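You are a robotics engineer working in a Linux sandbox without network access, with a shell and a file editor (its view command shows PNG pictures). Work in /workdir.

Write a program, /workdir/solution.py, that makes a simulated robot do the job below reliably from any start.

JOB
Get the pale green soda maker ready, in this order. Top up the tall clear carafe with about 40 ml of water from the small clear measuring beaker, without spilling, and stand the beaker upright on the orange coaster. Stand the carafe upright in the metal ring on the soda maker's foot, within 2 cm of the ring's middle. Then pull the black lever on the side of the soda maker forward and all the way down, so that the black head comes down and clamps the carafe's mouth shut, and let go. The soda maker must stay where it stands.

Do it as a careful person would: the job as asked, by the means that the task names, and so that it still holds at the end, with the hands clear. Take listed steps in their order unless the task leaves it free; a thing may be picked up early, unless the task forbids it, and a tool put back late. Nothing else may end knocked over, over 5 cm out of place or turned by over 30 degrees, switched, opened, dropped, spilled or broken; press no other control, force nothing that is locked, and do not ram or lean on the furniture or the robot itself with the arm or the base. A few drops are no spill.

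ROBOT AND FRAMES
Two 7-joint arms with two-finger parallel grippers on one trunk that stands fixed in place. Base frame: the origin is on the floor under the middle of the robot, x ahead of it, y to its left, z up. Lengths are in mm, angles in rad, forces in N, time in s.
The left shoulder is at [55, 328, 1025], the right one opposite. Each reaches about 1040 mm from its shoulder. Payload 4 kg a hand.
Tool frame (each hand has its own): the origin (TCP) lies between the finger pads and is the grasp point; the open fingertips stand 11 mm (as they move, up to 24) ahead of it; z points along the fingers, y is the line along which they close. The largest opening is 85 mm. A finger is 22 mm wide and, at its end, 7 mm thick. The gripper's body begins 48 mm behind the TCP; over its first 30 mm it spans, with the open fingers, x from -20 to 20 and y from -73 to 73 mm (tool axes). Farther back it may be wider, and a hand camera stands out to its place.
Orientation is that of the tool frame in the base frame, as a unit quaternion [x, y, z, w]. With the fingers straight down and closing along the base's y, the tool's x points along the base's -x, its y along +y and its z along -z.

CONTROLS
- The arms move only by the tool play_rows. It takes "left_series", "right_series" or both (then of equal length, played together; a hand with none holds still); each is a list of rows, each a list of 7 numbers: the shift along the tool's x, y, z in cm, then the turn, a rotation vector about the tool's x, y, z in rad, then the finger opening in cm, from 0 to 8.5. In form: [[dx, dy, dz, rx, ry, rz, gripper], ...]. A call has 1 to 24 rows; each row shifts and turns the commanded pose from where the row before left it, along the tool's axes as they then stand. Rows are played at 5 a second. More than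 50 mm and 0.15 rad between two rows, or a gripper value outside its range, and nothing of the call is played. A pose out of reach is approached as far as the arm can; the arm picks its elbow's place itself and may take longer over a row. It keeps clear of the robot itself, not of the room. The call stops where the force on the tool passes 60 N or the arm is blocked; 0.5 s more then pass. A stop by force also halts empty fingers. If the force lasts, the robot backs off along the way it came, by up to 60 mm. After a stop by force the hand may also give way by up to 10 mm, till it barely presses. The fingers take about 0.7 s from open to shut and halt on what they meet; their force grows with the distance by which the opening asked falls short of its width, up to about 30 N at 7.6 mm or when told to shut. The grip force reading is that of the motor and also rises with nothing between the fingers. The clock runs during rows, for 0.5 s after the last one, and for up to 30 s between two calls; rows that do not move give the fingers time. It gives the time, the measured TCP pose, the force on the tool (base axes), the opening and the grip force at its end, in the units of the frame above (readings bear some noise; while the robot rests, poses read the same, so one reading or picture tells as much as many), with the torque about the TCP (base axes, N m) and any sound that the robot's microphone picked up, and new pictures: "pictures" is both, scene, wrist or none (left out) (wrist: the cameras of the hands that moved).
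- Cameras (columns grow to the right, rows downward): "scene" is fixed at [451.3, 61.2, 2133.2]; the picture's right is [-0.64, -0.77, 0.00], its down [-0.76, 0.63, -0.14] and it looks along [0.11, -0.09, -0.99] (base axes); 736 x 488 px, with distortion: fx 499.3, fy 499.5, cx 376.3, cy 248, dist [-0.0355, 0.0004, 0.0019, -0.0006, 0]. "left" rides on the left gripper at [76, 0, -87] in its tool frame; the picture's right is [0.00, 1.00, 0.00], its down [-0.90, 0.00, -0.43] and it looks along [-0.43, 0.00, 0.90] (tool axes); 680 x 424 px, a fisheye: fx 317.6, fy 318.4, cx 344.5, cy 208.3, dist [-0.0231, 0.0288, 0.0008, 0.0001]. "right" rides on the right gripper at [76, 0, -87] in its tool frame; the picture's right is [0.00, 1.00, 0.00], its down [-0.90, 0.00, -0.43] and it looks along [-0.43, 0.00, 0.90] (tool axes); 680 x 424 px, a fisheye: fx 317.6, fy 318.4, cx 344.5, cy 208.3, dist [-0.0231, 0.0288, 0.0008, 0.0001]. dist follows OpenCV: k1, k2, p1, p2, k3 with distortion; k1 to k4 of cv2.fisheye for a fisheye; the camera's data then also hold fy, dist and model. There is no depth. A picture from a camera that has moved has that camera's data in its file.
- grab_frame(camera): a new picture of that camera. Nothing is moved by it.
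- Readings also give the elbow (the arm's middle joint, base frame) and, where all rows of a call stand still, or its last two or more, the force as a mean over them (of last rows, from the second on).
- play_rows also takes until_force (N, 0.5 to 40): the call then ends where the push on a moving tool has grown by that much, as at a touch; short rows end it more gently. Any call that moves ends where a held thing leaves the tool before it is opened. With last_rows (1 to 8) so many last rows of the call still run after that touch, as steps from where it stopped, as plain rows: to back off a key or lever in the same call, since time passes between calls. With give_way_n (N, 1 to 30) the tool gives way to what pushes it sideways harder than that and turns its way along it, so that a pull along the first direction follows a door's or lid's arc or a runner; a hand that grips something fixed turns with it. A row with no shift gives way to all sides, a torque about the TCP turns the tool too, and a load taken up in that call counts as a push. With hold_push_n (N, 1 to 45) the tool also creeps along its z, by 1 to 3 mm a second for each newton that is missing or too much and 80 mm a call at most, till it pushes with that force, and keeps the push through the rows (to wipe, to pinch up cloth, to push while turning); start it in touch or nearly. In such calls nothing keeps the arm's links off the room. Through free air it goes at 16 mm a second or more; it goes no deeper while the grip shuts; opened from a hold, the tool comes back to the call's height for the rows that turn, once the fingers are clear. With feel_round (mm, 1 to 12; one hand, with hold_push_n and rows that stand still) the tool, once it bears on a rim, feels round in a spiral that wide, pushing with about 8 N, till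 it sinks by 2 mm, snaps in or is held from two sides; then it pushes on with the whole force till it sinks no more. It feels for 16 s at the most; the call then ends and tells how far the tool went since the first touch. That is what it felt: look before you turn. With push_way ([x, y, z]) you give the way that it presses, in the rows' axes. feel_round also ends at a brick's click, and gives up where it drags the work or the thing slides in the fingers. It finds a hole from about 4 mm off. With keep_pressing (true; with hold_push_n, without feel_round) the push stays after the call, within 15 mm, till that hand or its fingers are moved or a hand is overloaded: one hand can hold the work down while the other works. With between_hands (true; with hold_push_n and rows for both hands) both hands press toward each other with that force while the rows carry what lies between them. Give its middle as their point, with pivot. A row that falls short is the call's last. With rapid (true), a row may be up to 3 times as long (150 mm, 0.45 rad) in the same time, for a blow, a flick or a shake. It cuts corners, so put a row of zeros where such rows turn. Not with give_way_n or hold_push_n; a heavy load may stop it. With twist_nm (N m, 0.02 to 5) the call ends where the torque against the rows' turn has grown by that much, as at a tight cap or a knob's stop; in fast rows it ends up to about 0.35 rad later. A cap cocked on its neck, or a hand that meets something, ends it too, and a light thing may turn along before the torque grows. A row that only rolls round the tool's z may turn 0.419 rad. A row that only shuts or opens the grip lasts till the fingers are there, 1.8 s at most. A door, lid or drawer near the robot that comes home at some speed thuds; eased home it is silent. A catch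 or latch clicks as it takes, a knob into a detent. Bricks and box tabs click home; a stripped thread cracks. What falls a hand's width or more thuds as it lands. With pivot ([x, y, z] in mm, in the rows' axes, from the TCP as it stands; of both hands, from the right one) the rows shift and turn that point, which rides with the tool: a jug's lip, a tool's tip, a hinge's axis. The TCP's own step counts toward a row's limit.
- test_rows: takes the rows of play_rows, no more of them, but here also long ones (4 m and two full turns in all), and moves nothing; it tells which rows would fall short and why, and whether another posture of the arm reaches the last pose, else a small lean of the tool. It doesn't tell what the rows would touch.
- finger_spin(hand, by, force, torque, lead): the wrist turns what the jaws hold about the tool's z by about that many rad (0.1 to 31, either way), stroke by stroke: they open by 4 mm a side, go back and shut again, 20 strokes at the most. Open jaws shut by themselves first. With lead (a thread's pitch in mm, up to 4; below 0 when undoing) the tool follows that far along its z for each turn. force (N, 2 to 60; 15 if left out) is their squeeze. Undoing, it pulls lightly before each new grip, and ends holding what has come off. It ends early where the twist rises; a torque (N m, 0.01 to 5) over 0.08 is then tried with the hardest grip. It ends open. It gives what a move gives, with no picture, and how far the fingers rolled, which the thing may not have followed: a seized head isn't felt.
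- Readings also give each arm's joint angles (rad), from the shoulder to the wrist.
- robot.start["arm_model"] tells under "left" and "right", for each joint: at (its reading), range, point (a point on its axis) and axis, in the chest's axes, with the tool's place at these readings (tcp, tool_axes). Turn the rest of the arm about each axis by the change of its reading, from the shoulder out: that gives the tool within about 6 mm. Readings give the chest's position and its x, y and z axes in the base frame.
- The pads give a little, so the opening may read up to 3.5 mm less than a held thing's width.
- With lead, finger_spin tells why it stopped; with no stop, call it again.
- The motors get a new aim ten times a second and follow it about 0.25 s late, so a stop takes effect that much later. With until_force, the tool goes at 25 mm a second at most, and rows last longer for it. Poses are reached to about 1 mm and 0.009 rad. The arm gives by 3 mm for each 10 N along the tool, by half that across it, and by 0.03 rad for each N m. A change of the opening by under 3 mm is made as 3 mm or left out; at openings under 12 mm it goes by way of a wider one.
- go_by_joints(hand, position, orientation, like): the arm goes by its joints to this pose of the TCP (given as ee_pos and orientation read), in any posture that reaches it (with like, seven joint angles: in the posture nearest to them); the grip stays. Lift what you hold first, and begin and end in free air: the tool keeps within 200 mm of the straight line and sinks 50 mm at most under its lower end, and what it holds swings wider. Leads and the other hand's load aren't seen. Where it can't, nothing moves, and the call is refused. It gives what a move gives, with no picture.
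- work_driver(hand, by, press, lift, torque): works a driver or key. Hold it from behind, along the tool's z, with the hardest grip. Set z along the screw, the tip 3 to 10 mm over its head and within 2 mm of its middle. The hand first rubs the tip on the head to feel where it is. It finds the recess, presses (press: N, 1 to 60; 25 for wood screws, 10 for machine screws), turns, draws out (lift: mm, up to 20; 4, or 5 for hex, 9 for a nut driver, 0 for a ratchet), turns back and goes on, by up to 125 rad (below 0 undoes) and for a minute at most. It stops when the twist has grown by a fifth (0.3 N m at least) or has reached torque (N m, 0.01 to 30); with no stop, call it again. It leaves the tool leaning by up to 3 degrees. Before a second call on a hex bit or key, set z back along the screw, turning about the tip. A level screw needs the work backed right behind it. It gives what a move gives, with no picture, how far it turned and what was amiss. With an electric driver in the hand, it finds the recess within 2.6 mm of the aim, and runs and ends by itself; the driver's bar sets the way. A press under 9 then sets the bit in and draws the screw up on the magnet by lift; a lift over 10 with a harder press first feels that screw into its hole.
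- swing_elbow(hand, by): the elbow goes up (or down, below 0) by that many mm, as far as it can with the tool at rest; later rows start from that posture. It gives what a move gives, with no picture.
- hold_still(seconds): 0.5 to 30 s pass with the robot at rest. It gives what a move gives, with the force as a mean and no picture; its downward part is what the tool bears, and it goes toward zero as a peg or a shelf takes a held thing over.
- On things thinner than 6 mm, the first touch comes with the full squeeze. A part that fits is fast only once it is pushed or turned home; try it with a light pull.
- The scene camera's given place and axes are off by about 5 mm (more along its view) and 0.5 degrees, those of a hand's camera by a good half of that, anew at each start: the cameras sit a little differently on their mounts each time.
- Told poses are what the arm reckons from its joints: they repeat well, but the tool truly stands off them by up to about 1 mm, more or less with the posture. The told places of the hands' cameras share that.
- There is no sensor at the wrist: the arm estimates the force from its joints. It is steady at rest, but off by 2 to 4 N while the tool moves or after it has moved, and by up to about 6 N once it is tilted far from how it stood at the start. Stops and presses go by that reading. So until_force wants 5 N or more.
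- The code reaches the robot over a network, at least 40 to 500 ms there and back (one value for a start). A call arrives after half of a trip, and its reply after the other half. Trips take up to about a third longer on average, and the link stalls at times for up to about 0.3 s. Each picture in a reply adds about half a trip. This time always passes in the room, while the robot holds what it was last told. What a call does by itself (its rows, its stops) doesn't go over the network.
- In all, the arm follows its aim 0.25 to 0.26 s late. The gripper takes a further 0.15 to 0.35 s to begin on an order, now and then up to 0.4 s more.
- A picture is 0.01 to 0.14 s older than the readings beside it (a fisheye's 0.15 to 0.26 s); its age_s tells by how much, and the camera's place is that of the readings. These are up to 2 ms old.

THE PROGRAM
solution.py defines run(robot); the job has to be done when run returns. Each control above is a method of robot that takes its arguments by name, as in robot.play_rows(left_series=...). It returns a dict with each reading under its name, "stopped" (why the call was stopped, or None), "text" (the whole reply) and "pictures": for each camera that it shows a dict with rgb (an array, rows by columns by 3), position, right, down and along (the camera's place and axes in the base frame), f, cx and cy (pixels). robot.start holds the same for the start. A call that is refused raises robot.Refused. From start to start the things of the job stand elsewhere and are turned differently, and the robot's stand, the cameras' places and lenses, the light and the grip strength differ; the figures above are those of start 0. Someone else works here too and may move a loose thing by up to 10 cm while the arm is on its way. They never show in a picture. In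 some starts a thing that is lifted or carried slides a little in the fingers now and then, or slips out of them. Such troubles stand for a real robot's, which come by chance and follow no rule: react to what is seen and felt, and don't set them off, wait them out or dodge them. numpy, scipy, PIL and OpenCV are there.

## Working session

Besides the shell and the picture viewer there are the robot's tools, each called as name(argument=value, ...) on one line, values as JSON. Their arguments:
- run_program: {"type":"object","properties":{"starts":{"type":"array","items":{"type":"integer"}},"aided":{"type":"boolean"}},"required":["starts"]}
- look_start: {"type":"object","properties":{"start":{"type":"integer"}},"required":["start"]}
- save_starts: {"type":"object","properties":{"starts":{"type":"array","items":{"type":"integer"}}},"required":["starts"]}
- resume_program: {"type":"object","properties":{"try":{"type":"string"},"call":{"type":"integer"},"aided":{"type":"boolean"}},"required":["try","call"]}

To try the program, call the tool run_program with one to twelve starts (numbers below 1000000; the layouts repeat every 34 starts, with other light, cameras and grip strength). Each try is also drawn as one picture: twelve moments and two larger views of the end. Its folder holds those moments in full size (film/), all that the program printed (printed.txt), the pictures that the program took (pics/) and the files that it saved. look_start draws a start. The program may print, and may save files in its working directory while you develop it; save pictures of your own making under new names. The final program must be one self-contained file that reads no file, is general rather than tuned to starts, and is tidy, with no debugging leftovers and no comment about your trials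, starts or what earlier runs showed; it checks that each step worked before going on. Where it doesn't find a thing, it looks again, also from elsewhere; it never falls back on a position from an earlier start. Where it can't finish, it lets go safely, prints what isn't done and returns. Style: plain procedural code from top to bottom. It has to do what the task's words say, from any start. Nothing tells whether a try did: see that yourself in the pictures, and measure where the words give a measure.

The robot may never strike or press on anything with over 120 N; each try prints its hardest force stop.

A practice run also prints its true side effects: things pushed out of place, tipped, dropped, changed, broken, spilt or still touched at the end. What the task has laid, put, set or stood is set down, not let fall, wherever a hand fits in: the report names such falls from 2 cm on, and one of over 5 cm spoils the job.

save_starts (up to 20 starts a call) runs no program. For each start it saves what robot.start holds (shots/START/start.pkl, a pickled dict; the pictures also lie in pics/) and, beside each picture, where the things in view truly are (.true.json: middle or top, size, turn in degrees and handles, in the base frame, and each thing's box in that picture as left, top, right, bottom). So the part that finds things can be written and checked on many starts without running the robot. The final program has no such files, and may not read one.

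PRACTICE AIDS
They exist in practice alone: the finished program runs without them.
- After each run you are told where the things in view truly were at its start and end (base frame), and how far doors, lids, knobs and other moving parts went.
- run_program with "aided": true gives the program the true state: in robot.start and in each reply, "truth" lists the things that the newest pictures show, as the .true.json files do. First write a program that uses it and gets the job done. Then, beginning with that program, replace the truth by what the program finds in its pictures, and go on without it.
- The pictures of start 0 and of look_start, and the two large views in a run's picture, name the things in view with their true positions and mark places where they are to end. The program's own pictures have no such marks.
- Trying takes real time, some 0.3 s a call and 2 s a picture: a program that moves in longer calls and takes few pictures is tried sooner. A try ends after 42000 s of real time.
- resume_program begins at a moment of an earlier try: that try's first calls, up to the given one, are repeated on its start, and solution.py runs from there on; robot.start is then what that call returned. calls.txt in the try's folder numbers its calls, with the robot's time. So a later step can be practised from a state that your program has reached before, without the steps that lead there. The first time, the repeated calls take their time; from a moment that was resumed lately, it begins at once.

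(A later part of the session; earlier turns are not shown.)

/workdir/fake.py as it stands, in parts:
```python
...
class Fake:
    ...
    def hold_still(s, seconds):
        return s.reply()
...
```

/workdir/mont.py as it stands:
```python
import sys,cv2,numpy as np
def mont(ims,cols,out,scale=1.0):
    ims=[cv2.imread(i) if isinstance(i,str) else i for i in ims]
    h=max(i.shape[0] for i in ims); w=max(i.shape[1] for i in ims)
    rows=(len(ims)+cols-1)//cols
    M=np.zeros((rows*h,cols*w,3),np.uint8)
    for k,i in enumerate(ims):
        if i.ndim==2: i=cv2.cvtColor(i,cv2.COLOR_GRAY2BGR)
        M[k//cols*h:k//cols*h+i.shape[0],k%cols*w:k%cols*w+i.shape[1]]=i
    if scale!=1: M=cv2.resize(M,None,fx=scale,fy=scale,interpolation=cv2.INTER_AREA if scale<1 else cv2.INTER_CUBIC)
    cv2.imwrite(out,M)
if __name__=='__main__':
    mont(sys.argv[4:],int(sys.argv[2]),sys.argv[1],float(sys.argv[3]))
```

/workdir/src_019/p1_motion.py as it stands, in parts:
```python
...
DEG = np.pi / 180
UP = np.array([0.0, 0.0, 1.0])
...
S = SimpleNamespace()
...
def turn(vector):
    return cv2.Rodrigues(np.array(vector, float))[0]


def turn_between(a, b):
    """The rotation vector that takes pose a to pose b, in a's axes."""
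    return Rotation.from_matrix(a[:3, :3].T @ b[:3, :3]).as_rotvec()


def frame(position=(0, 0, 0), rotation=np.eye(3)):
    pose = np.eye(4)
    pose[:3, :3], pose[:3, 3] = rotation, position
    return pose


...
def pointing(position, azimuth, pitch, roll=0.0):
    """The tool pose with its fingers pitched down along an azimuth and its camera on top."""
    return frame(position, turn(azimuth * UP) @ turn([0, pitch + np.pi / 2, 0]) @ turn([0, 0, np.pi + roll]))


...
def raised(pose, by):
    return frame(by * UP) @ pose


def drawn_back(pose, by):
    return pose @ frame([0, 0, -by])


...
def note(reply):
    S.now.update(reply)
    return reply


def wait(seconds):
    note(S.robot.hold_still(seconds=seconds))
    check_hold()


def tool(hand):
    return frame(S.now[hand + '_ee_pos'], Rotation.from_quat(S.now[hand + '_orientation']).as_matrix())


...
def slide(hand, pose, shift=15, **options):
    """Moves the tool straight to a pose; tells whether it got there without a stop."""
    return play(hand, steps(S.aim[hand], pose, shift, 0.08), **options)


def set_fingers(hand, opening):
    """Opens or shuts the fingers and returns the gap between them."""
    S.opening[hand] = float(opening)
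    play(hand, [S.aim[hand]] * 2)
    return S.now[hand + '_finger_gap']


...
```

resume_program(try="020_start56", call=152)

```text
start 56: the program ran to its end; ended at 329 s after 6 calls; force stops 0; side effects: soda carafe tipped; spilled 213 ml or g; soda carafe was dropped, not set down; something was spilt; soda carafe was let fall 11 cm into its place; picture: runs/022_start56/film.png
truly, at the start (base frame, mm): small measuring beaker middle [590.0, 220.0, 945.0], turned 180.0 degrees; soda carafe middle [523.0, 127.0, 1007.0], turned -34.0 degrees; cork coaster middle [832.0, 174.0, 913.0], turned 47.0 degrees; soda maker stand top [755.0, -10.0, 926.0], turned -90.0 degrees; soda maker clamp lever middle [770.0, -64.0, 1268.0], turned to 0.1 degrees (shut 0.0, open 85.0); strawberry middle [550.0, -338.0, 929.0], turned -154.0 degrees; strawberry middle [581.0, -297.0, 929.0], turned 86.0 degrees; blue berry dish middle [580.0, -320.0, 921.0], turned 90.0 degrees; strawberry middle [604.0, -330.0, 930.0], turned -29.0 degrees; yellow pasta dish middle [615.0, 370.0, 936.0], turned 90.0 degrees; pasta maker start button middle [701.0, 325.0, 1123.0], slid to -0.0 (shut 0.0, open 3.0); pasta die ring middle [689.0, 370.0, 1035.0], turned to 60.0 degrees (shut 0.0, open 60.0); white milk pitcher middle [570.0, -100.0, 972.0], turned -90.0 degrees; blender speed dial middle [717.0, -320.0, 995.0], turned to 0.0 degrees (shut 0.0, open 120.0); blender jug middle [810.0, -345.0, 1163.0], turned -90.0 degrees; blender drive middle [810.0, -320.0, 1056.0], turned to 0.0 degrees (shut 0.0, open 180.0)
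truly, at the end (base frame, mm): small measuring beaker middle [850.0, 166.0, 951.0], turned -167.0 degrees; soda carafe middle [600.0, -13.0, 948.0], turned 35.0 degrees; cork coaster middle [832.0, 174.0, 913.0], turned 47.0 degrees; soda maker stand top [755.0, -10.0, 926.0], turned -90.0 degrees; soda maker clamp lever middle [770.0, -64.0, 1268.0], turned to 0.2 degrees (shut 0.0, open 85.0); soda maker head middle [755.0, -10.0, 1182.0], slid to 0.2 (shut 0.0, open 53.0); pasta maker start button middle [701.0, 325.0, 1123.0], slid to -0.0 (shut 0.0, open 3.0); soda maker gas button middle [780.0, -10.0, 1274.0], slid to -0.0 (shut 0.0, open 8.0); soda maker middle [800.0, -10.0, 1086.0], turned -90.0 degrees; white milk pitcher middle [569.0, -100.0, 972.0], turned -89.0 degrees; pasta die ring middle [689.0, 370.0, 1035.0], turned to 60.0 degrees (shut 0.0, open 60.0); yellow pasta dish middle [615.0, 370.0, 936.0], turned 90.0 degrees; strawberry middle [550.0, -338.0, 929.0], turned -154.0 degrees; strawberry middle [581.0, -297.0, 929.0], turned 86.0 degrees; pasta maker middle [830.0, 370.0, 1040.0], turned -90.0 degrees; pasta maker lid middle [857.0, 370.0, 1183.0], turned to -0.0 degrees (shut 0.0, open 98.0)
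truly, parts that move: soda maker clamp lever turns from 0 (shut) to 85 (open) degrees: 0.1 at the start, 0.1 to 0.2 on the way, 0.2 at the end; pasta maker start button slides from 0 (shut) to 3 (open) mm: -0 at the start, -0 to -0 on the way, -0 at the end; pasta die ring turns from 0 (shut) to 60 (open) degrees: 60 at the start, 60 to 60 on the way, 60 at the end; blender speed dial turns from 0 (shut) to 120 (open) degrees: 0 at the start, 0 to 0 on the way, 0 at the end; blender drive turns from 0 (shut) to 180 (open) degrees: 0 at the start, 0 to 0 on the way, 0 at the end; soda maker head slides from 0 (shut) to 53 (open) mm: 0.2 at the start, 0.2 to 0.2 on the way, 0.2 at the end; soda maker gas button slides from 0 (shut) to 8 (open) mm: -0 at the start, -0 to -0 on the way, -0 at the end; pasta maker lid turns from 0 (shut) to 98 (open) degrees: -0 at the start, -0 to -0 on the way, -0 at the end
stopped (left hand): the held thing left the tool; the commanded pose is now the measured one
time: 325.4
left_ee_pos: [587.4, 109.9, 1143.5]
left_orientation: [0.698, -0.28, 0.614, 0.241]
left_ft_force: [-0.6, 0.4, 1.8]
left_moment: [0.23, 0.02, 0.06]
left_finger_gap: 30.7
left_grasp_force: 1.2
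left_joint angles: [-0.044, 0.267, -0.086, 2.208, 0.915, -0.956, -0.492]
left_elbow: [169.9, 340.0, 1431.1]
right_ee_pos: [396.4, -227.6, 1235.9]
right_orientation: [0.748, 0.312, 0.541, -0.227]
right_ft_force: [-0.1, 1.7, -0.2]
right_moment: [0.19, -0.04, -0.05]
right_finger_gap: 85.1
right_grasp_force: 0.0
right_joint angles: [-0.597, -0.321, 0.066, 2.19, -1.276, 1.365, 1.817]
right_elbow: [-53.0, -260.0, 1424.0]
chest position: [0.1, 0.2, 1024.8]
chest axes: [[1.0, -0.0001, 0.0], [0.0001, 1.0, -0.0001], [0.0, 0.0001, 1.0]]
stopped (left hand): the held thing left the tool; the commanded pose is now the measured one
```

```bash
cd /workdir && cat > probe_tail.py <<'E'


def run(robot):
    S.robot, S.now, S.held, S.at = robot, dict(robot.start), None, {}
    S.aim = {hand: tool(hand) for hand in ('left', 'right')}
    S.opening = {'left': 0.0, 'right': 85.0}
    a = S.aim['left']
    b = frame([587.4, 109.9, 1143.5], Rotation.from_quat([0.698, -0.28, 0.614, 0.241]).as_matrix())
    c = frame(a[:3, 3] + 1.7 * (b - a)[:3, 3], a[:3, :3] @ turn(1.7 * turn_between(a, b)))
    slide('left', c, SPEED)
    print([S.now.get(k) for k in ('time', 'stopped', 'left_ee_pos', 'left_finger_gap')])
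    robot.hold_still(seconds=2)
E
(cat src/p1_motion.py; echo "SPEED = 8"; cat probe_tail.py) > solution.py
```

```text
(no output)
```

resume_program(try="020_start56", call=151)

```text
start 56: the program ran to its end; ended at 328 s after 2 calls; force stops 0; side effects: soda carafe tipped; spilled 210 ml or g; soda carafe was dropped, not set down; something was spilt; soda carafe was let fall 11 cm into its place; picture: runs/023_start56/film.png
truly, at the start (base frame, mm): small measuring beaker middle [590.0, 220.0, 945.0], turned 180.0 degrees; soda carafe middle [523.0, 127.0, 1007.0], turned -34.0 degrees; cork coaster middle [832.0, 174.0, 913.0], turned 47.0 degrees; soda maker stand top [755.0, -10.0, 926.0], turned -90.0 degrees; soda maker clamp lever middle [770.0, -64.0, 1268.0], turned to 0.1 degrees (shut 0.0, open 85.0); strawberry middle [550.0, -338.0, 929.0], turned -154.0 degrees; strawberry middle [581.0, -297.0, 929.0], turned 86.0 degrees; blue berry dish middle [580.0, -320.0, 921.0], turned 90.0 degrees; strawberry middle [604.0, -330.0, 930.0], turned -29.0 degrees; yellow pasta dish middle [615.0, 370.0, 936.0], turned 90.0 degrees; pasta maker start button middle [701.0, 325.0, 1123.0], slid to -0.0 (shut 0.0, open 3.0); pasta die ring middle [689.0, 370.0, 1035.0], turned to 60.0 degrees (shut 0.0, open 60.0); white milk pitcher middle [570.0, -100.0, 972.0], turned -90.0 degrees; blender speed dial middle [717.0, -320.0, 995.0], turned to 0.0 degrees (shut 0.0, open 120.0); blender jug middle [810.0, -345.0, 1163.0], turned -90.0 degrees; blender drive middle [810.0, -320.0, 1056.0], turned to 0.0 degrees (shut 0.0, open 180.0)
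truly, at the end (base frame, mm): small measuring beaker middle [850.0, 166.0, 951.0], turned -167.0 degrees; soda carafe middle [677.0, 92.0, 948.0], turned -102.0 degrees; cork coaster middle [832.0, 174.0, 913.0], turned 47.0 degrees; soda maker stand top [755.0, -10.0, 926.0], turned -90.0 degrees; soda maker clamp lever middle [770.0, -64.0, 1268.0], turned to 0.1 degrees (shut 0.0, open 85.0); soda maker head middle [755.0, -10.0, 1182.0], slid to 0.2 (shut 0.0, open 53.0); pasta maker start button middle [701.0, 325.0, 1123.0], slid to -0.0 (shut 0.0, open 3.0); soda maker gas button middle [780.0, -10.0, 1274.0], slid to -0.0 (shut 0.0, open 8.0); white milk pitcher middle [570.0, -100.0, 972.0], turned -90.0 degrees; pasta die ring middle [689.0, 370.0, 1035.0], turned to 60.0 degrees (shut 0.0, open 60.0); soda maker middle [800.0, -10.0, 1086.0], turned -90.0 degrees; yellow pasta dish middle [615.0, 370.0, 936.0], turned 90.0 degrees; strawberry middle [550.0, -338.0, 929.0], turned -154.0 degrees; strawberry middle [581.0, -297.0, 929.0], turned 86.0 degrees; pasta maker middle [830.0, 370.0, 1040.0], turned -90.0 degrees; blue berry dish middle [580.0, -320.0, 921.0], turned 90.0 degrees
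truly, parts that move: soda maker clamp lever turns from 0 (shut) to 85 (open) degrees: 0.1 at the start, 0.1 to 0.1 on the way, 0.1 at the end; pasta maker start button slides from 0 (shut) to 3 (open) mm: -0 at the start, -0 to -0 on the way, -0 at the end; pasta die ring turns from 0 (shut) to 60 (open) degrees: 60 at the start, 60 to 60 on the way, 60 at the end; blender speed dial turns from 0 (shut) to 120 (open) degrees: 0 at the start, 0 to 0 on the way, 0 at the end; blender drive turns from 0 (shut) to 180 (open) degrees: 0 at the start, 0 to 0 on the way, 0 at the end; soda maker head slides from 0 (shut) to 53 (open) mm: 0.2 at the start, 0.2 to 0.2 on the way, 0.2 at the end; soda maker gas button slides from 0 (shut) to 8 (open) mm: -0 at the start, -0 to -0 on the way, -0 at the end
[325.5, 'stopped in row 7 (left hand): the held thing left the tool; the commanded pose is now the measured one', [568.5, 114.8, 1139.4], 41.2]
```

```bash
cd /workdir && ls runs/023_start56/film runs/022_start56/film; python - <<'E'
import cv2,glob
from mont import mont
F=sorted(glob.glob('runs/023_start56/film/*.png')); ims=[cv2.imread(f) for f in F]; print(ims[0].shape)
h,w=ims[0].shape[:2]
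mont([cv2.resize((255*(im[int(h*.45):int(h*.95),int(w*.28):int(w*.68)]/255.)**0.7).astype('uint8'),None,fx=1.6,fy=1.6) for im in ims[-4:]],4,'v/a.png')
E
```

```text
runs/022_start56/film:
00_322s.png
01_322s.png
02_322s.png
03_322s.png
04_322s.png
05_322s.png
06_329s.png
07_329s.png
08_329s.png
09_329s.png
10_329s.png
11_329s.png

runs/023_start56/film:
00_322s.png
01_322s.png
02_322s.png
03_322s.png
04_322s.png
05_322s.png
06_328s.png
07_328s.png
08_328s.png
09_328s.png
10_328s.png
11_328s.png
(400, 640, 3)
```

```bash
cd /workdir && cat > probe_tail.py <<'E'


def show(tag):
    print(tag, [S.now.get(k) for k in ('time', 'stopped', 'left_ee_pos', 'left_ft_force', 'left_finger_gap')],
          [(t['centre'], t.get('foot_top_z')) for t in S.now.get('truth') or [] if t['name'] == 'soda carafe'])


def snap(tag):
    wait(0.5)
    note(S.robot.grab_frame(camera='left'))
    note(S.robot.grab_frame(camera='right'))
    show(tag)


def run(robot):
    S.robot, S.now, S.held, S.at = robot, dict(robot.start), None, {}
    S.aim = {hand: tool(hand) for hand in ('left', 'right')}
    S.opening = {'left': 85.0, 'right': 85.0}
    grip = pointing([523, 127, 910 + 108], -50 * DEG, 8 * DEG)
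    slide('left', raised(drawn_back(grip, 60), 53))
    snap('off')
    slide('left', drawn_back(grip, 60))
    slide('left', grip, 6, until_force=8); show('in')
    set_fingers('left', 0); show('shut')
    slide('left', raised(grip, 25), 7); snap('25')
    slide('left', raised(grip, 45), 14); show('45')
    a = S.aim['left']
    c = frame(a[:3, 3] + 1.7 * np.array([64, -17, 11.6]), turn(12 * DEG * UP) @ a[:3, :3])
    slide('left', c, 8); show('carry')
    snap('after')
    set_fingers('left', 85); snap('open')
E
(cat src/p1_motion.py; cat probe_tail.py) > solution.py
```

```text
(no output)
```

resume_program(try="020_start56", call=141, aided=true)

```text
start 56: the program ran to its end; ended at 333 s after 20 calls; force stops 0; side effects: soda carafe tipped; spilled 135 ml or g; soda carafe was dropped, not set down; something was spilt; soda carafe was let fall 10 cm into its place; picture: runs/024_start56/film.png
truly, at the start (base frame, mm): small measuring beaker middle [590.0, 220.0, 945.0], turned 180.0 degrees; soda carafe middle [523.0, 127.0, 1007.0], turned -34.0 degrees; cork coaster middle [832.0, 174.0, 913.0], turned 47.0 degrees; soda maker stand top [755.0, -10.0, 926.0], turned -90.0 degrees; soda maker clamp lever middle [770.0, -64.0, 1268.0], turned to 0.1 degrees (shut 0.0, open 85.0); strawberry middle [550.0, -338.0, 929.0], turned -154.0 degrees; strawberry middle [581.0, -297.0, 929.0], turned 86.0 degrees; blue berry dish middle [580.0, -320.0, 921.0], turned 90.0 degrees; strawberry middle [604.0, -330.0, 930.0], turned -29.0 degrees; yellow pasta dish middle [615.0, 370.0, 936.0], turned 90.0 degrees; pasta maker start button middle [701.0, 325.0, 1123.0], slid to -0.0 (shut 0.0, open 3.0); pasta die ring middle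 [689.0, 370.0, 1035.0], turned to 60.0 degrees (shut 0.0, open 60.0); white milk pitcher middle [570.0, -100.0, 972.0], turned -90.0 degrees; blender speed dial middle [717.0, -320.0, 995.0], turned to 0.0 degrees (shut 0.0, open 120.0); blender jug middle [810.0, -345.0, 1163.0], turned -90.0 degrees; blender drive middle [810.0, -320.0, 1056.0], turned to 0.0 degrees (shut 0.0, open 180.0)
truly, at the end (base frame, mm): small measuring beaker middle [850.0, 166.0, 951.0], turned -167.0 degrees; soda carafe middle [649.0, 74.0, 956.0], turned -106.0 degrees; cork coaster middle [832.0, 174.0, 913.0], turned 47.0 degrees; soda maker stand top [755.0, -10.0, 926.0], turned -90.0 degrees; soda maker clamp lever middle [770.0, -64.0, 1268.0], turned to 0.2 degrees (shut 0.0, open 85.0); soda maker head middle [755.0, -10.0, 1182.0], slid to 0.3 (shut 0.0, open 53.0); white milk pitcher middle [570.0, -100.0, 972.0], turned -90.0 degrees; pasta maker start button middle [701.0, 325.0, 1123.0], slid to -0.0 (shut 0.0, open 3.0); pasta die ring middle [689.0, 370.0, 1035.0], turned to 60.0 degrees (shut 0.0, open 60.0); yellow pasta dish middle [615.0, 370.0, 936.0], turned 90.0 degrees; soda maker middle [800.0, -10.0, 1086.0], turned -90.0 degrees; soda maker gas button middle [780.0, -10.0, 1274.0], slid to -0.0 (shut 0.0, open 8.0); strawberry middle [550.0, -338.0, 929.0], turned -154.0 degrees; pasta maker middle [830.0, 370.0, 1040.0], turned -90.0 degrees; strawberry middle [581.0, -297.0, 929.0], turned 86.0 degrees; blue berry dish middle [580.0, -320.0, 921.0], turned 90.0 degrees
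truly, parts that move: soda maker clamp lever turns from 0 (shut) to 85 (open) degrees: 0.1 at the start, 0.1 to 0.2 on the way, 0.2 at the end; pasta maker start button slides from 0 (shut) to 3 (open) mm: -0 at the start, -0 to -0 on the way, -0 at the end; pasta die ring turns from 0 (shut) to 60 (open) degrees: 60 at the start, 60 to 60 on the way, 60 at the end; blender speed dial turns from 0 (shut) to 120 (open) degrees: 0 at the start, 0 to 0 on the way, 0 at the end; blender drive turns from 0 (shut) to 180 (open) degrees: 0 at the start, 0 to 0 on the way, 0 at the end; soda maker head slides from 0 (shut) to 53 (open) mm: 0.2 at the start, 0.2 to 0.3 on the way, 0.3 at the end; soda maker gas button slides from 0 (shut) to 8 (open) mm: -0 at the start, -0 to -0 on the way, -0 at the end; pasta maker lid turns from 0 (shut) to 98 (open) degrees: -0 at the start, -0 to -0 on the way, -0 at the end
off [313.3, None, [485.1, 172.3, 1078.9], [0.5, -1.0, 3.4], 85.1] [([523.0, 127.0, 1007.0], [910.0, 1104.0])]
in [318.5, None, [523.1, 126.7, 1017.8], [-1.5, 1.0, 2.0], 85.1] [([523.0, 127.0, 1007.0], [910.0, 1104.0])]
shut [320.5, None, [522.9, 126.9, 1017.8], [-1.1, 0.4, 2.4], 77.5] [([523.0, 127.0, 1007.0], [910.0, 1104.0])]
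25 [323.1, None, [523.6, 127.0, 1042.6], [-0.5, -0.3, -5.3], 77.5] [([524.0, 127.0, 1031.0], [934.0, 1129.0])]
45 [324.8, None, [523.9, 126.8, 1062.2], [-0.1, 0.6, -5.2], 77.5] [([524.0, 127.0, 1051.0], [954.0, 1148.0])]
carry [327.1, 'stopped in row 7 (left hand): the held thing left the tool; the commanded pose is now the measured one', [571.1, 114.6, 1070.5], [-0.5, -1.2, 1.7], 11.6] [([649.0, 74.0, 956.0], [899.0, 1012.0])]
after [328.3, None, [571.1, 114.6, 1070.8], [-0.7, -1.0, 1.3], 0.0] [([649.0, 74.0, 956.0], [899.0, 1012.0])]
open [332.2, None, [571.1, 114.6, 1070.9], [-0.7, -1.1, 1.3], 85.1] [([649.0, 74.0, 956.0], [899.0, 1012.0])]
```

```bash
cd /workdir && python - <<'E'
s=open('probe_tail.py').read()
s=s[:s.index('    grip = pointing')]+'''    grip = pointing([523, 127, 910 + 177], -50 * DEG, 8 * DEG)
    slide('left', grip, 6, until_force=8)
    set_fingers('left', 0); show('shut')
    slide('left', raised(grip, 25), 7); snap('25')
    slide('left', raised(grip, 45), 14); show('45')
    slide('left', raised(grip, 62), 3); show('up')
    for k in range(3):
        note(robot.grab_frame(camera='right')); show('t')
    snap('after')
'''
open('probe_tail.py','w').write(s)
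E
(cat src/p1_motion.py; cat probe_tail.py) > solution.py
```

```text
(no output)
```

resume_program(try="020_start56", call=141, aided=true)

```text
start 56: the program ran to its end; ended at 325 s after 14 calls; force stops 0; side effects: soda carafe is still touched; picture: runs/025_start56/film.png
truly, at the start (base frame, mm): small measuring beaker middle [590.0, 220.0, 945.0], turned 180.0 degrees; soda carafe middle [523.0, 127.0, 1007.0], turned -34.0 degrees; cork coaster middle [832.0, 174.0, 913.0], turned 47.0 degrees; soda maker stand top [755.0, -10.0, 926.0], turned -90.0 degrees; soda maker clamp lever middle [770.0, -64.0, 1268.0], turned to 0.1 degrees (shut 0.0, open 85.0); strawberry middle [550.0, -338.0, 929.0], turned -154.0 degrees; strawberry middle [581.0, -297.0, 929.0], turned 86.0 degrees; blue berry dish middle [580.0, -320.0, 921.0], turned 90.0 degrees; strawberry middle [604.0, -330.0, 930.0], turned -29.0 degrees; yellow pasta dish middle [615.0, 370.0, 936.0], turned 90.0 degrees; pasta maker start button middle [701.0, 325.0, 1123.0], slid to -0.0 (shut 0.0, open 3.0); pasta die ring middle [689.0, 370.0, 1035.0], turned to 60.0 degrees (shut 0.0, open 60.0); white milk pitcher middle [570.0, -100.0, 972.0], turned -90.0 degrees; blender speed dial middle [717.0, -320.0, 995.0], turned to 0.0 degrees (shut 0.0, open 120.0); blender jug middle [810.0, -345.0, 1163.0], turned -90.0 degrees; blender drive middle [810.0, -320.0, 1056.0], turned to 0.0 degrees (shut 0.0, open 180.0)
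truly, at the end (base frame, mm): small measuring beaker middle [850.0, 166.0, 951.0], turned -167.0 degrees; soda carafe middle [523.0, 128.0, 1069.0], turned -34.0 degrees; cork coaster middle [832.0, 174.0, 913.0], turned 47.0 degrees; soda maker stand top [755.0, -10.0, 926.0], turned -90.0 degrees; soda maker clamp lever middle [770.0, -64.0, 1268.0], turned to 0.1 degrees (shut 0.0, open 85.0); pasta maker start button middle [701.0, 325.0, 1123.0], slid to -0.0 (shut 0.0, open 3.0); soda maker head middle [755.0, -10.0, 1182.0], slid to 0.2 (shut 0.0, open 53.0); white milk pitcher middle [570.0, -100.0, 972.0], turned -90.0 degrees; pasta die ring middle [689.0, 370.0, 1035.0], turned to 60.0 degrees (shut 0.0, open 60.0); soda maker gas button middle [780.0, -10.0, 1274.0], slid to -0.0 (shut 0.0, open 8.0); yellow pasta dish middle [615.0, 370.0, 936.0], turned 90.0 degrees; soda maker middle [800.0, -10.0, 1086.0], turned -90.0 degrees; strawberry middle [550.0, -338.0, 929.0], turned -154.0 degrees; strawberry middle [581.0, -297.0, 929.0], turned 86.0 degrees; blue berry dish middle [580.0, -320.0, 921.0], turned 90.0 degrees; strawberry middle [604.0, -330.0, 930.0], turned -29.0 degrees
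truly, parts that move: soda maker clamp lever turns from 0 (shut) to 85 (open) degrees: 0.1 at the start, 0.1 to 0.1 on the way, 0.1 at the end; pasta maker start button slides from 0 (shut) to 3 (open) mm: -0 at the start, -0 to -0 on the way, -0 at the end; pasta die ring turns from 0 (shut) to 60 (open) degrees: 60 at the start, 60 to 60 on the way, 60 at the end; blender speed dial turns from 0 (shut) to 120 (open) degrees: 0 at the start, 0 to 0 on the way, 0 at the end; blender drive turns from 0 (shut) to 180 (open) degrees: 0 at the start, 0 to 0 on the way, 0 at the end; soda maker head slides from 0 (shut) to 53 (open) mm: 0.2 at the start, 0.2 to 0.2 on the way, 0.2 at the end; soda maker gas button slides from 0 (shut) to 8 (open) mm: -0 at the start, -0 to -0 on the way, -0 at the end
shut [316.1, None, [523.5, 126.4, 1087.6], [-0.9, 0.4, 1.7], 55.4] [([523.0, 127.0, 1007.0], [910.0, 1104.0])]
25 [318.8, None, [523.8, 126.4, 1112.3], [0.2, -0.8, -4.5], 55.4] [([523.0, 127.0, 1032.0], [934.0, 1129.0])]
45 [320.4, None, [523.8, 126.6, 1132.4], [0.6, -0.8, -4.9], 55.4] [([523.0, 127.0, 1052.0], [955.0, 1149.0])]
up [322.3, None, [523.6, 126.9, 1149.4], [0.9, 0.1, -4.4], 55.4] [([523.0, 128.0, 1069.0], [972.0, 1166.0])]
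t [322.3, None, [523.6, 126.9, 1149.4], [0.9, 0.1, -4.4], 55.4] [([523.0, 128.0, 1069.0], [972.0, 1166.0])]
t [322.3, None, [523.6, 126.9, 1149.4], [0.9, 0.1, -4.4], 55.4] [([523.0, 128.0, 1069.0], [971.0, 1166.0])]
t [322.3, None, [523.6, 126.9, 1149.4], [0.9, 0.1, -4.4], 55.4] [([523.0, 128.0, 1069.0], [971.0, 1166.0])]
after [324.4, None, [523.6, 126.9, 1149.0], [0.9, 0.2, -4.6], 55.4] [([523.0, 128.0, 1069.0], [971.0, 1166.0])]
```

```bash
cd /workdir && sed -i 's/raised(grip, 62), 3/raised(grip, 100), 4/' probe_tail.py && (cat src/p1_motion.py; cat probe_tail.py) > solution.py
```

```text
(no output)
```

resume_program(try="020_start56", call=141, aided=true)

```text
start 56: the program ran to its end; ended at 327 s after 14 calls; force stops 0; side effects: soda carafe is still touched; picture: runs/026_start56/film.png
truly, at the start (base frame, mm): small measuring beaker middle [590.0, 220.0, 945.0], turned 180.0 degrees; soda carafe middle [523.0, 127.0, 1007.0], turned -34.0 degrees; cork coaster middle [832.0, 174.0, 913.0], turned 47.0 degrees; soda maker stand top [755.0, -10.0, 926.0], turned -90.0 degrees; soda maker clamp lever middle [770.0, -64.0, 1268.0], turned to 0.1 degrees (shut 0.0, open 85.0); strawberry middle [550.0, -338.0, 929.0], turned -154.0 degrees; strawberry middle [581.0, -297.0, 929.0], turned 86.0 degrees; blue berry dish middle [580.0, -320.0, 921.0], turned 90.0 degrees; strawberry middle [604.0, -330.0, 930.0], turned -29.0 degrees; yellow pasta dish middle [615.0, 370.0, 936.0], turned 90.0 degrees; pasta maker start button middle [701.0, 325.0, 1123.0], slid to -0.0 (shut 0.0, open 3.0); pasta die ring middle [689.0, 370.0, 1035.0], turned to 60.0 degrees (shut 0.0, open 60.0); white milk pitcher middle [570.0,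 -100.0, 972.0], turned -90.0 degrees; blender speed dial middle [717.0, -320.0, 995.0], turned to 0.0 degrees (shut 0.0, open 120.0); blender jug middle [810.0, -345.0, 1163.0], turned -90.0 degrees; blender drive middle [810.0, -320.0, 1056.0], turned to 0.0 degrees (shut 0.0, open 180.0)
truly, at the end (base frame, mm): small measuring beaker middle [850.0, 166.0, 951.0], turned -167.0 degrees; soda carafe middle [523.0, 127.0, 1107.0], turned -34.0 degrees; cork coaster middle [832.0, 174.0, 913.0], turned 47.0 degrees; soda maker stand top [755.0, -10.0, 926.0], turned -90.0 degrees; soda maker clamp lever middle [770.0, -64.0, 1268.0], turned to 0.1 degrees (shut 0.0, open 85.0); soda maker head middle [755.0, -10.0, 1182.0], slid to 0.2 (shut 0.0, open 53.0); pasta maker start button middle [701.0, 325.0, 1123.0], slid to -0.0 (shut 0.0, open 3.0); soda maker gas button middle [780.0, -10.0, 1274.0], slid to -0.0 (shut 0.0, open 8.0); white milk pitcher middle [570.0, -100.0, 972.0], turned -90.0 degrees; pasta die ring middle [689.0, 370.0, 1035.0], turned to 60.0 degrees (shut 0.0, open 60.0); soda maker middle [800.0, -10.0, 1086.0], turned -90.0 degrees; strawberry middle [550.0, -338.0, 929.0], turned -154.0 degrees; yellow pasta dish middle [615.0, 370.0, 936.0], turned 90.0 degrees; strawberry middle [581.0, -297.0, 929.0], turned 86.0 degrees; blue berry dish middle [580.0, -320.0, 921.0], turned 90.0 degrees; strawberry middle [604.0, -330.0, 930.0], turned -29.0 degrees
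truly, parts that move: soda maker clamp lever turns from 0 (shut) to 85 (open) degrees: 0.1 at the start, 0.1 to 0.1 on the way, 0.1 at the end; pasta maker start button slides from 0 (shut) to 3 (open) mm: -0 at the start, -0 to -0 on the way, -0 at the end; pasta die ring turns from 0 (shut) to 60 (open) degrees: 60 at the start, 60 to 60 on the way, 60 at the end; blender speed dial turns from 0 (shut) to 120 (open) degrees: 0 at the start, 0 to 0 on the way, 0 at the end; blender drive turns from 0 (shut) to 180 (open) degrees: 0 at the start, 0 to 0 on the way, 0 at the end; soda maker head slides from 0 (shut) to 53 (open) mm: 0.2 at the start, 0.2 to 0.2 on the way, 0.2 at the end; soda maker gas button slides from 0 (shut) to 8 (open) mm: -0 at the start, -0 to -0 on the way, -0 at the end
shut [316.1, None, [523.5, 126.4, 1087.6], [-0.9, 0.4, 1.7], 55.4] [([523.0, 127.0, 1007.0], [910.0, 1104.0])]
25 [318.8, None, [523.8, 126.4, 1112.3], [0.2, -0.8, -4.5], 55.4] [([523.0, 127.0, 1032.0], [934.0, 1129.0])]
45 [320.4, None, [523.8, 126.6, 1132.4], [0.6, -0.8, -4.9], 55.4] [([523.0, 127.0, 1052.0], [955.0, 1149.0])]
up [323.9, None, [524.3, 126.4, 1187.0], [0.4, -0.2, -4.8], 55.4] [([523.0, 127.0, 1107.0], [1009.0, 1204.0])]
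t [323.9, None, [524.3, 126.4, 1187.0], [0.4, -0.2, -4.8], 55.4] [([523.0, 127.0, 1107.0], [1009.0, 1204.0])]
t [323.9, None, [524.3, 126.4, 1187.0], [0.4, -0.2, -4.8], 55.4] [([523.0, 127.0, 1107.0], [1009.0, 1204.0])]
t [323.9, None, [524.3, 126.4, 1187.0], [0.4, -0.2, -4.8], 55.4] [([523.0, 127.0, 1107.0], [1009.0, 1204.0])]
after [326.0, None, [524.3, 126.4, 1186.9], [0.4, -0.1, -5.0], 55.4] [([523.0, 127.0, 1107.0], [1009.0, 1204.0])]
```

```bash
cd /workdir && ls runs/021_start56/pics runs/022_start56/pics | grep png | tr '\n' ' '; python - <<'E'
import cv2,glob
from mont import mont
ims=[]
for r in ('021','022'):
    for cam in ('left','right'):
        f=sorted(glob.glob(f'runs/{r}_start56/pics/*_{cam}.png'))[-2]; print(f)
        ims.append((255*(cv2.imread(f)/255.)**0.7).astype('uint8'))
mont(ims,2,'v/a.png')
E
```

```text
184_left.png 185_right.png 187_left.png 188_right.png 186_left.png 187_right.png 189_left.png 190_right.png runs/021_start56/pics/184_left.png
runs/021_start56/pics/185_right.png
runs/022_start56/pics/186_left.png
runs/022_start56/pics/187_right.png
```

View /workdir/v/a.png

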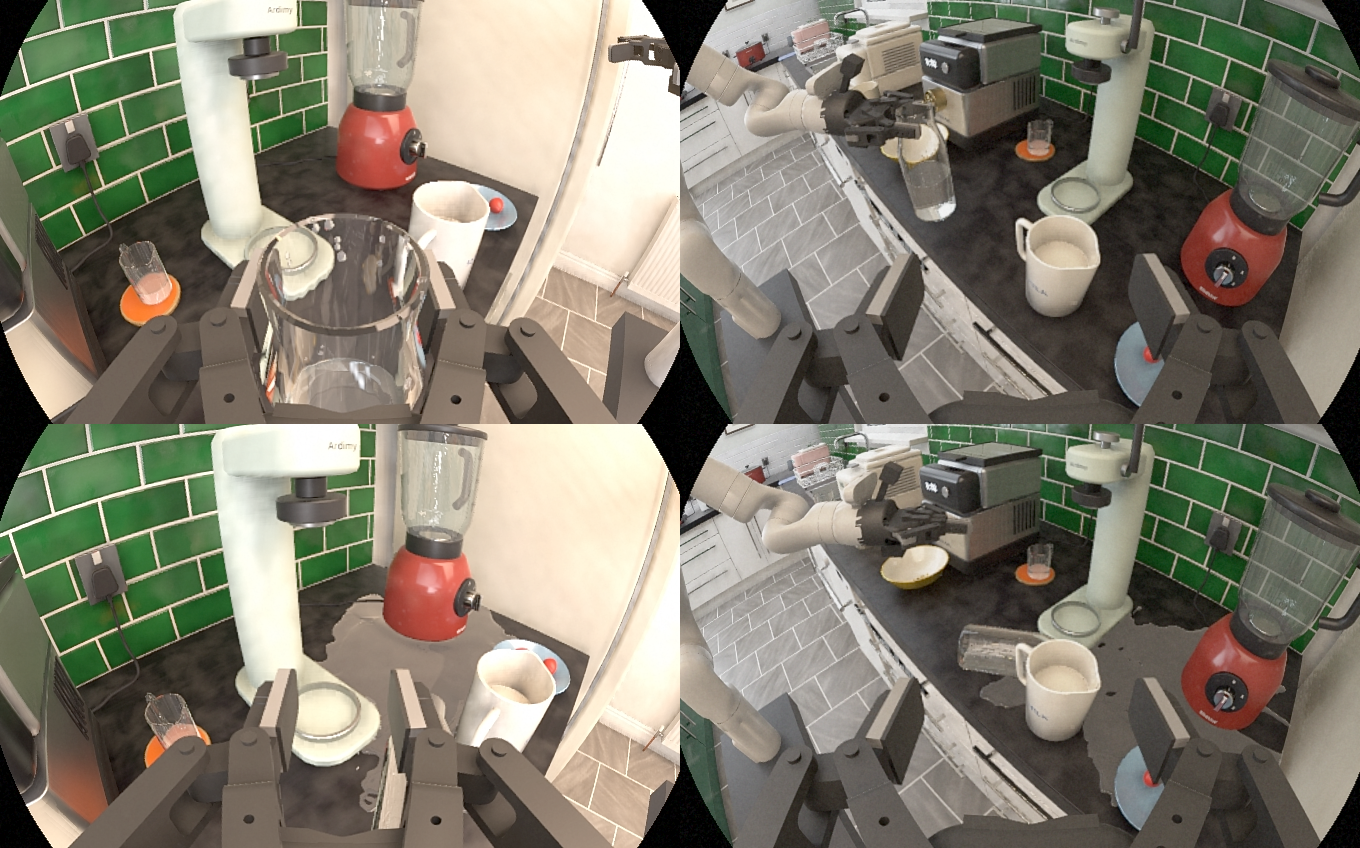

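```bash
cd /workdir && python - <<'E'
s=open('probe_tail.py').read()
s=s[:s.index('    grip = pointing')]+'''    grip = drawn_back(pointing([523, 127, 910 + 177], -50 * DEG, 8 * DEG), -DEPTH)
    slide('left', grip, 6, until_force=8)
    set_fingers('left', OPEN); show('shut'); print(S.now['left_grasp_force'])
    slide('left', raised(grip, 25), 7); snap('25')
    slide('left', raised(grip, 45), 14); show('45')
    a = S.aim['left']
    c = frame(a[:3, 3] + 1.7 * np.array([64, -17, 11.6]), turn(12 * DEG * UP) @ a[:3, :3])
    slide('left', c, 8); show('carry')
    snap('after')
'''
open('probe_tail.py','w').write(s)
E
(cat src/p1_motion.py; echo "DEPTH, OPEN = 10, 51"; cat probe_tail.py) > solution.py
```

```text
(no output)
```

resume_program(try="020_start56", call=141, aided=true)

```text
start 56: the program ran to its end; ended at 327 s after 11 calls; force stops 0; side effects: soda carafe is still touched; picture: runs/027_start56/film.png
truly, at the start (base frame, mm): small measuring beaker middle [590.0, 220.0, 945.0], turned 180.0 degrees; soda carafe middle [523.0, 127.0, 1007.0], turned -34.0 degrees; cork coaster middle [832.0, 174.0, 913.0], turned 47.0 degrees; soda maker stand top [755.0, -10.0, 926.0], turned -90.0 degrees; soda maker clamp lever middle [770.0, -64.0, 1268.0], turned to 0.1 degrees (shut 0.0, open 85.0); strawberry middle [550.0, -338.0, 929.0], turned -154.0 degrees; strawberry middle [581.0, -297.0, 929.0], turned 86.0 degrees; blue berry dish middle [580.0, -320.0, 921.0], turned 90.0 degrees; strawberry middle [604.0, -330.0, 930.0], turned -29.0 degrees; yellow pasta dish middle [615.0, 370.0, 936.0], turned 90.0 degrees; pasta maker start button middle [701.0, 325.0, 1123.0], slid to -0.0 (shut 0.0, open 3.0); pasta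 die ring middle [689.0, 370.0, 1035.0], turned to 60.0 degrees (shut 0.0, open 60.0); white milk pitcher middle [570.0, -100.0, 972.0], turned -90.0 degrees; blender speed dial middle [717.0, -320.0, 995.0], turned to 0.0 degrees (shut 0.0, open 120.0); blender jug middle [810.0, -345.0, 1163.0], turned -90.0 degrees; blender drive middle [810.0, -320.0, 1056.0], turned to 0.0 degrees (shut 0.0, open 180.0)
truly, at the end (base frame, mm): small measuring beaker middle [850.0, 166.0, 951.0], turned -167.0 degrees; soda carafe middle [631.0, 96.0, 1071.0], turned -22.0 degrees; cork coaster middle [832.0, 174.0, 913.0], turned 47.0 degrees; soda maker stand top [755.0, -10.0, 926.0], turned -90.0 degrees; soda maker clamp lever middle [770.0, -64.0, 1268.0], turned to 0.1 degrees (shut 0.0, open 85.0); soda maker head middle [755.0, -10.0, 1182.0], slid to 0.2 (shut 0.0, open 53.0); soda maker gas button middle [780.0, -10.0, 1274.0], slid to -0.0 (shut 0.0, open 8.0); soda maker middle [800.0, -10.0, 1086.0], turned -90.0 degrees; pasta maker start button middle [701.0, 325.0, 1123.0], slid to -0.0 (shut 0.0, open 3.0); white milk pitcher middle [570.0, -100.0, 972.0], turned -90.0 degrees; pasta die ring middle [689.0, 370.0, 1035.0], turned to 60.0 degrees (shut 0.0, open 60.0); yellow pasta dish middle [615.0, 370.0, 936.0], turned 90.0 degrees; pasta maker lid middle [857.0, 370.0, 1183.0], turned to -0.0 degrees (shut 0.0, open 98.0); pasta maker middle [830.0, 370.0, 1040.0], turned -90.0 degrees; pasta maker tub middle [860.0, 370.0, 1117.0], turned -90.0 degrees; strawberry middle [550.0, -338.0, 929.0], turned -154.0 degrees
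truly, parts that move: soda maker clamp lever turns from 0 (shut) to 85 (open) degrees: 0.1 at the start, 0.1 to 0.1 on the way, 0.1 at the end; pasta maker start button slides from 0 (shut) to 3 (open) mm: -0 at the start, -0 to -0 on the way, -0 at the end; pasta die ring turns from 0 (shut) to 60 (open) degrees: 60 at the start, 60 to 60 on the way, 60 at the end; blender speed dial turns from 0 (shut) to 120 (open) degrees: 0 at the start, 0 to 0 on the way, 0 at the end; blender drive turns from 0 (shut) to 180 (open) degrees: 0 at the start, 0 to 0 on the way, 0 at the end; soda maker head slides from 0 (shut) to 53 (open) mm: 0.2 at the start, 0.2 to 0.2 on the way, 0.2 at the end; soda maker gas button slides from 0 (shut) to 8 (open) mm: -0 at the start, -0 to -0 on the way, -0 at the end; pasta maker lid turns from 0 (shut) to 98 (open) degrees: -0 at the start, -0 to -0 on the way, -0 at the end
shut [316.6, None, [529.3, 119.5, 1084.9], [-1.7, -1.1, 1.9], 56.4] [([523.0, 127.0, 1007.0], [910.0, 1104.0])]
23.0
25 [319.3, None, [529.5, 119.3, 1109.8], [0.2, -0.3, -5.6], 56.4] [([523.0, 127.0, 1032.0], [935.0, 1129.0])]
45 [321.0, None, [529.8, 120.5, 1129.7], [0.4, 0.1, -4.6], 56.4] [([524.0, 128.0, 1052.0], [955.0, 1149.0])]
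carry [324.7, None, [638.7, 90.8, 1148.8], [-1.5, 0.9, -3.9], 56.4] [([631.0, 96.0, 1071.0], [974.0, 1168.0])]
after [325.9, None, [638.3, 90.9, 1149.1], [-1.4, 0.9, -3.9], 56.4] [([631.0, 96.0, 1071.0], [974.0, 1169.0])]
```

```bash
cd /workdir; (cat src/p1_motion.py; echo "DEPTH, OPEN = 0, 51"; cat probe_tail.py) > solution.py
```

```text
(no output)
```

resume_program(try="020_start56", call=141, aided=true)

```text
start 56: the program ran to its end; ended at 327 s after 11 calls; force stops 0; side effects: soda carafe is still touched; picture: runs/028_start56/film.png
truly, at the start (base frame, mm): small measuring beaker middle [590.0, 220.0, 945.0], turned 180.0 degrees; soda carafe middle [523.0, 127.0, 1007.0], turned -34.0 degrees; cork coaster middle [832.0, 174.0, 913.0], turned 47.0 degrees; soda maker stand top [755.0, -10.0, 926.0], turned -90.0 degrees; soda maker clamp lever middle [770.0, -64.0, 1268.0], turned to 0.1 degrees (shut 0.0, open 85.0); strawberry middle [550.0, -338.0, 929.0], turned -154.0 degrees; strawberry middle [581.0, -297.0, 929.0], turned 86.0 degrees; blue berry dish middle [580.0, -320.0, 921.0], turned 90.0 degrees; strawberry middle [604.0, -330.0, 930.0], turned -29.0 degrees; yellow pasta dish middle [615.0, 370.0, 936.0], turned 90.0 degrees; pasta maker start button middle [701.0, 325.0, 1123.0], slid to -0.0 (shut 0.0, open 3.0); pasta die ring middle [689.0, 370.0, 1035.0], turned to 60.0 degrees (shut 0.0, open 60.0); white milk pitcher middle [570.0, -100.0, 972.0], turned -90.0 degrees; blender speed dial middle [717.0, -320.0, 995.0], turned to 0.0 degrees (shut 0.0, open 120.0); blender jug middle [810.0, -345.0, 1163.0], turned -90.0 degrees; blender drive middle [810.0, -320.0, 1056.0], turned to 0.0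 degrees (shut 0.0, open 180.0)
truly, at the end (base frame, mm): small measuring beaker middle [850.0, 166.0, 951.0], turned -167.0 degrees; soda carafe middle [632.0, 99.0, 1071.0], turned -22.0 degrees; cork coaster middle [832.0, 174.0, 913.0], turned 47.0 degrees; soda maker stand top [755.0, -10.0, 926.0], turned -90.0 degrees; soda maker clamp lever middle [770.0, -64.0, 1268.0], turned to 0.1 degrees (shut 0.0, open 85.0); soda maker head middle [755.0, -10.0, 1182.0], slid to 0.2 (shut 0.0, open 53.0); soda maker gas button middle [780.0, -10.0, 1274.0], slid to -0.0 (shut 0.0, open 8.0); pasta maker start button middle [701.0, 325.0, 1123.0], slid to -0.0 (shut 0.0, open 3.0); soda maker middle [800.0, -10.0, 1086.0], turned -90.0 degrees; white milk pitcher middle [570.0, -100.0, 972.0], turned -90.0 degrees; pasta die ring middle [689.0, 370.0, 1035.0], turned to 60.0 degrees (shut 0.0, open 60.0); yellow pasta dish middle [615.0, 370.0, 936.0], turned 90.0 degrees; pasta maker lid middle [857.0, 370.0, 1183.0], turned to -0.0 degrees (shut 0.0, open 98.0); pasta maker middle [830.0, 370.0, 1040.0], turned -90.0 degrees; pasta maker tub middle [860.0, 370.0, 1117.0], turned -90.0 degrees; strawberry middle [550.0, -338.0, 929.0], turned -154.0 degrees
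truly, parts that move: soda maker clamp lever turns from 0 (shut) to 85 (open) degrees: 0.1 at the start, 0.1 to 0.1 on the way, 0.1 at the end; pasta maker start button slides from 0 (shut) to 3 (open) mm: -0 at the start, -0 to -0 on the way, -0 at the end; pasta die ring turns from 0 (shut) to 60 (open) degrees: 60 at the start, 60 to 60 on the way, 60 at the end; blender speed dial turns from 0 (shut) to 120 (open) degrees: 0 at the start, 0 to 0 on the way, 0 at the end; blender drive turns from 0 (shut) to 180 (open) degrees: 0 at the start, 0 to 0 on the way, 0 at the end; soda maker head slides from 0 (shut) to 53 (open) mm: 0.2 at the start, 0.2 to 0.2 on the way, 0.2 at the end; soda maker gas button slides from 0 (shut) to 8 (open) mm: -0 at the start, -0 to -0 on the way, -0 at the end; pasta maker lid turns from 0 (shut) to 98 (open) degrees: -0 at the start, -0 to -0 on the way, -0 at the end
shut [316.1, None, [523.5, 126.2, 1087.7], [-0.7, 0.3, 1.8], 55.4] [([523.0, 127.0, 1007.0], [910.0, 1104.0])]
19.9
25 [318.8, None, [524.1, 127.3, 1111.9], [0.6, -1.1, -4.6], 55.4] [([523.0, 128.0, 1031.0], [934.0, 1129.0])]
45 [320.4, None, [523.9, 126.6, 1132.9], [0.3, -1.1, -5.1], 55.4] [([523.0, 127.0, 1052.0], [955.0, 1149.0])]
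carry [324.9, None, [632.5, 97.8, 1151.7], [0.0, -0.1, -4.1], 55.4] [([632.0, 98.0, 1071.0], [974.0, 1168.0])]
after [326.1, None, [632.5, 98.8, 1151.8], [0.0, 0.0, -4.2], 55.4] [([632.0, 99.0, 1071.0], [974.0, 1168.0])]
```

```bash
cd /workdir; python - <<'E'
s=open('probe_tail.py').read()
s=s[:s.index('    grip = drawn')]+'''    grip = drawn_back(S.aim['left'], -DEPTH)
    slide('left', grip, 6, until_force=8)
    set_fingers('left', OPEN); show('shut'); print(S.now['left_grasp_force'])
    slide('left', raised(grip, 25), 7); show('25'); snap('25'); print(S.now['left_grasp_force'])
    slide('left', raised(grip, 46), 14); show('46')
    if not S.now['stopped']:
        slide('left', frame([70, 0, 8]) @ S.aim['left'], 8); show('carry')
    snap('after'); print(S.now['left_grasp_force'])
'''
open('probe_tail2.py','w').write(s)
E
(cat src/p1_motion.py; echo "DEPTH, OPEN = 6, 51"; cat probe_tail2.py) > solution.py; sed -n 144,148p runs/018_start44/calls.txt
```

```text
144 318.1 s grab_frame
145 319.2 s play_rows
146 322.5 s play_rows
147 324.8 s play_rows
148 326.2 s play_rows
```

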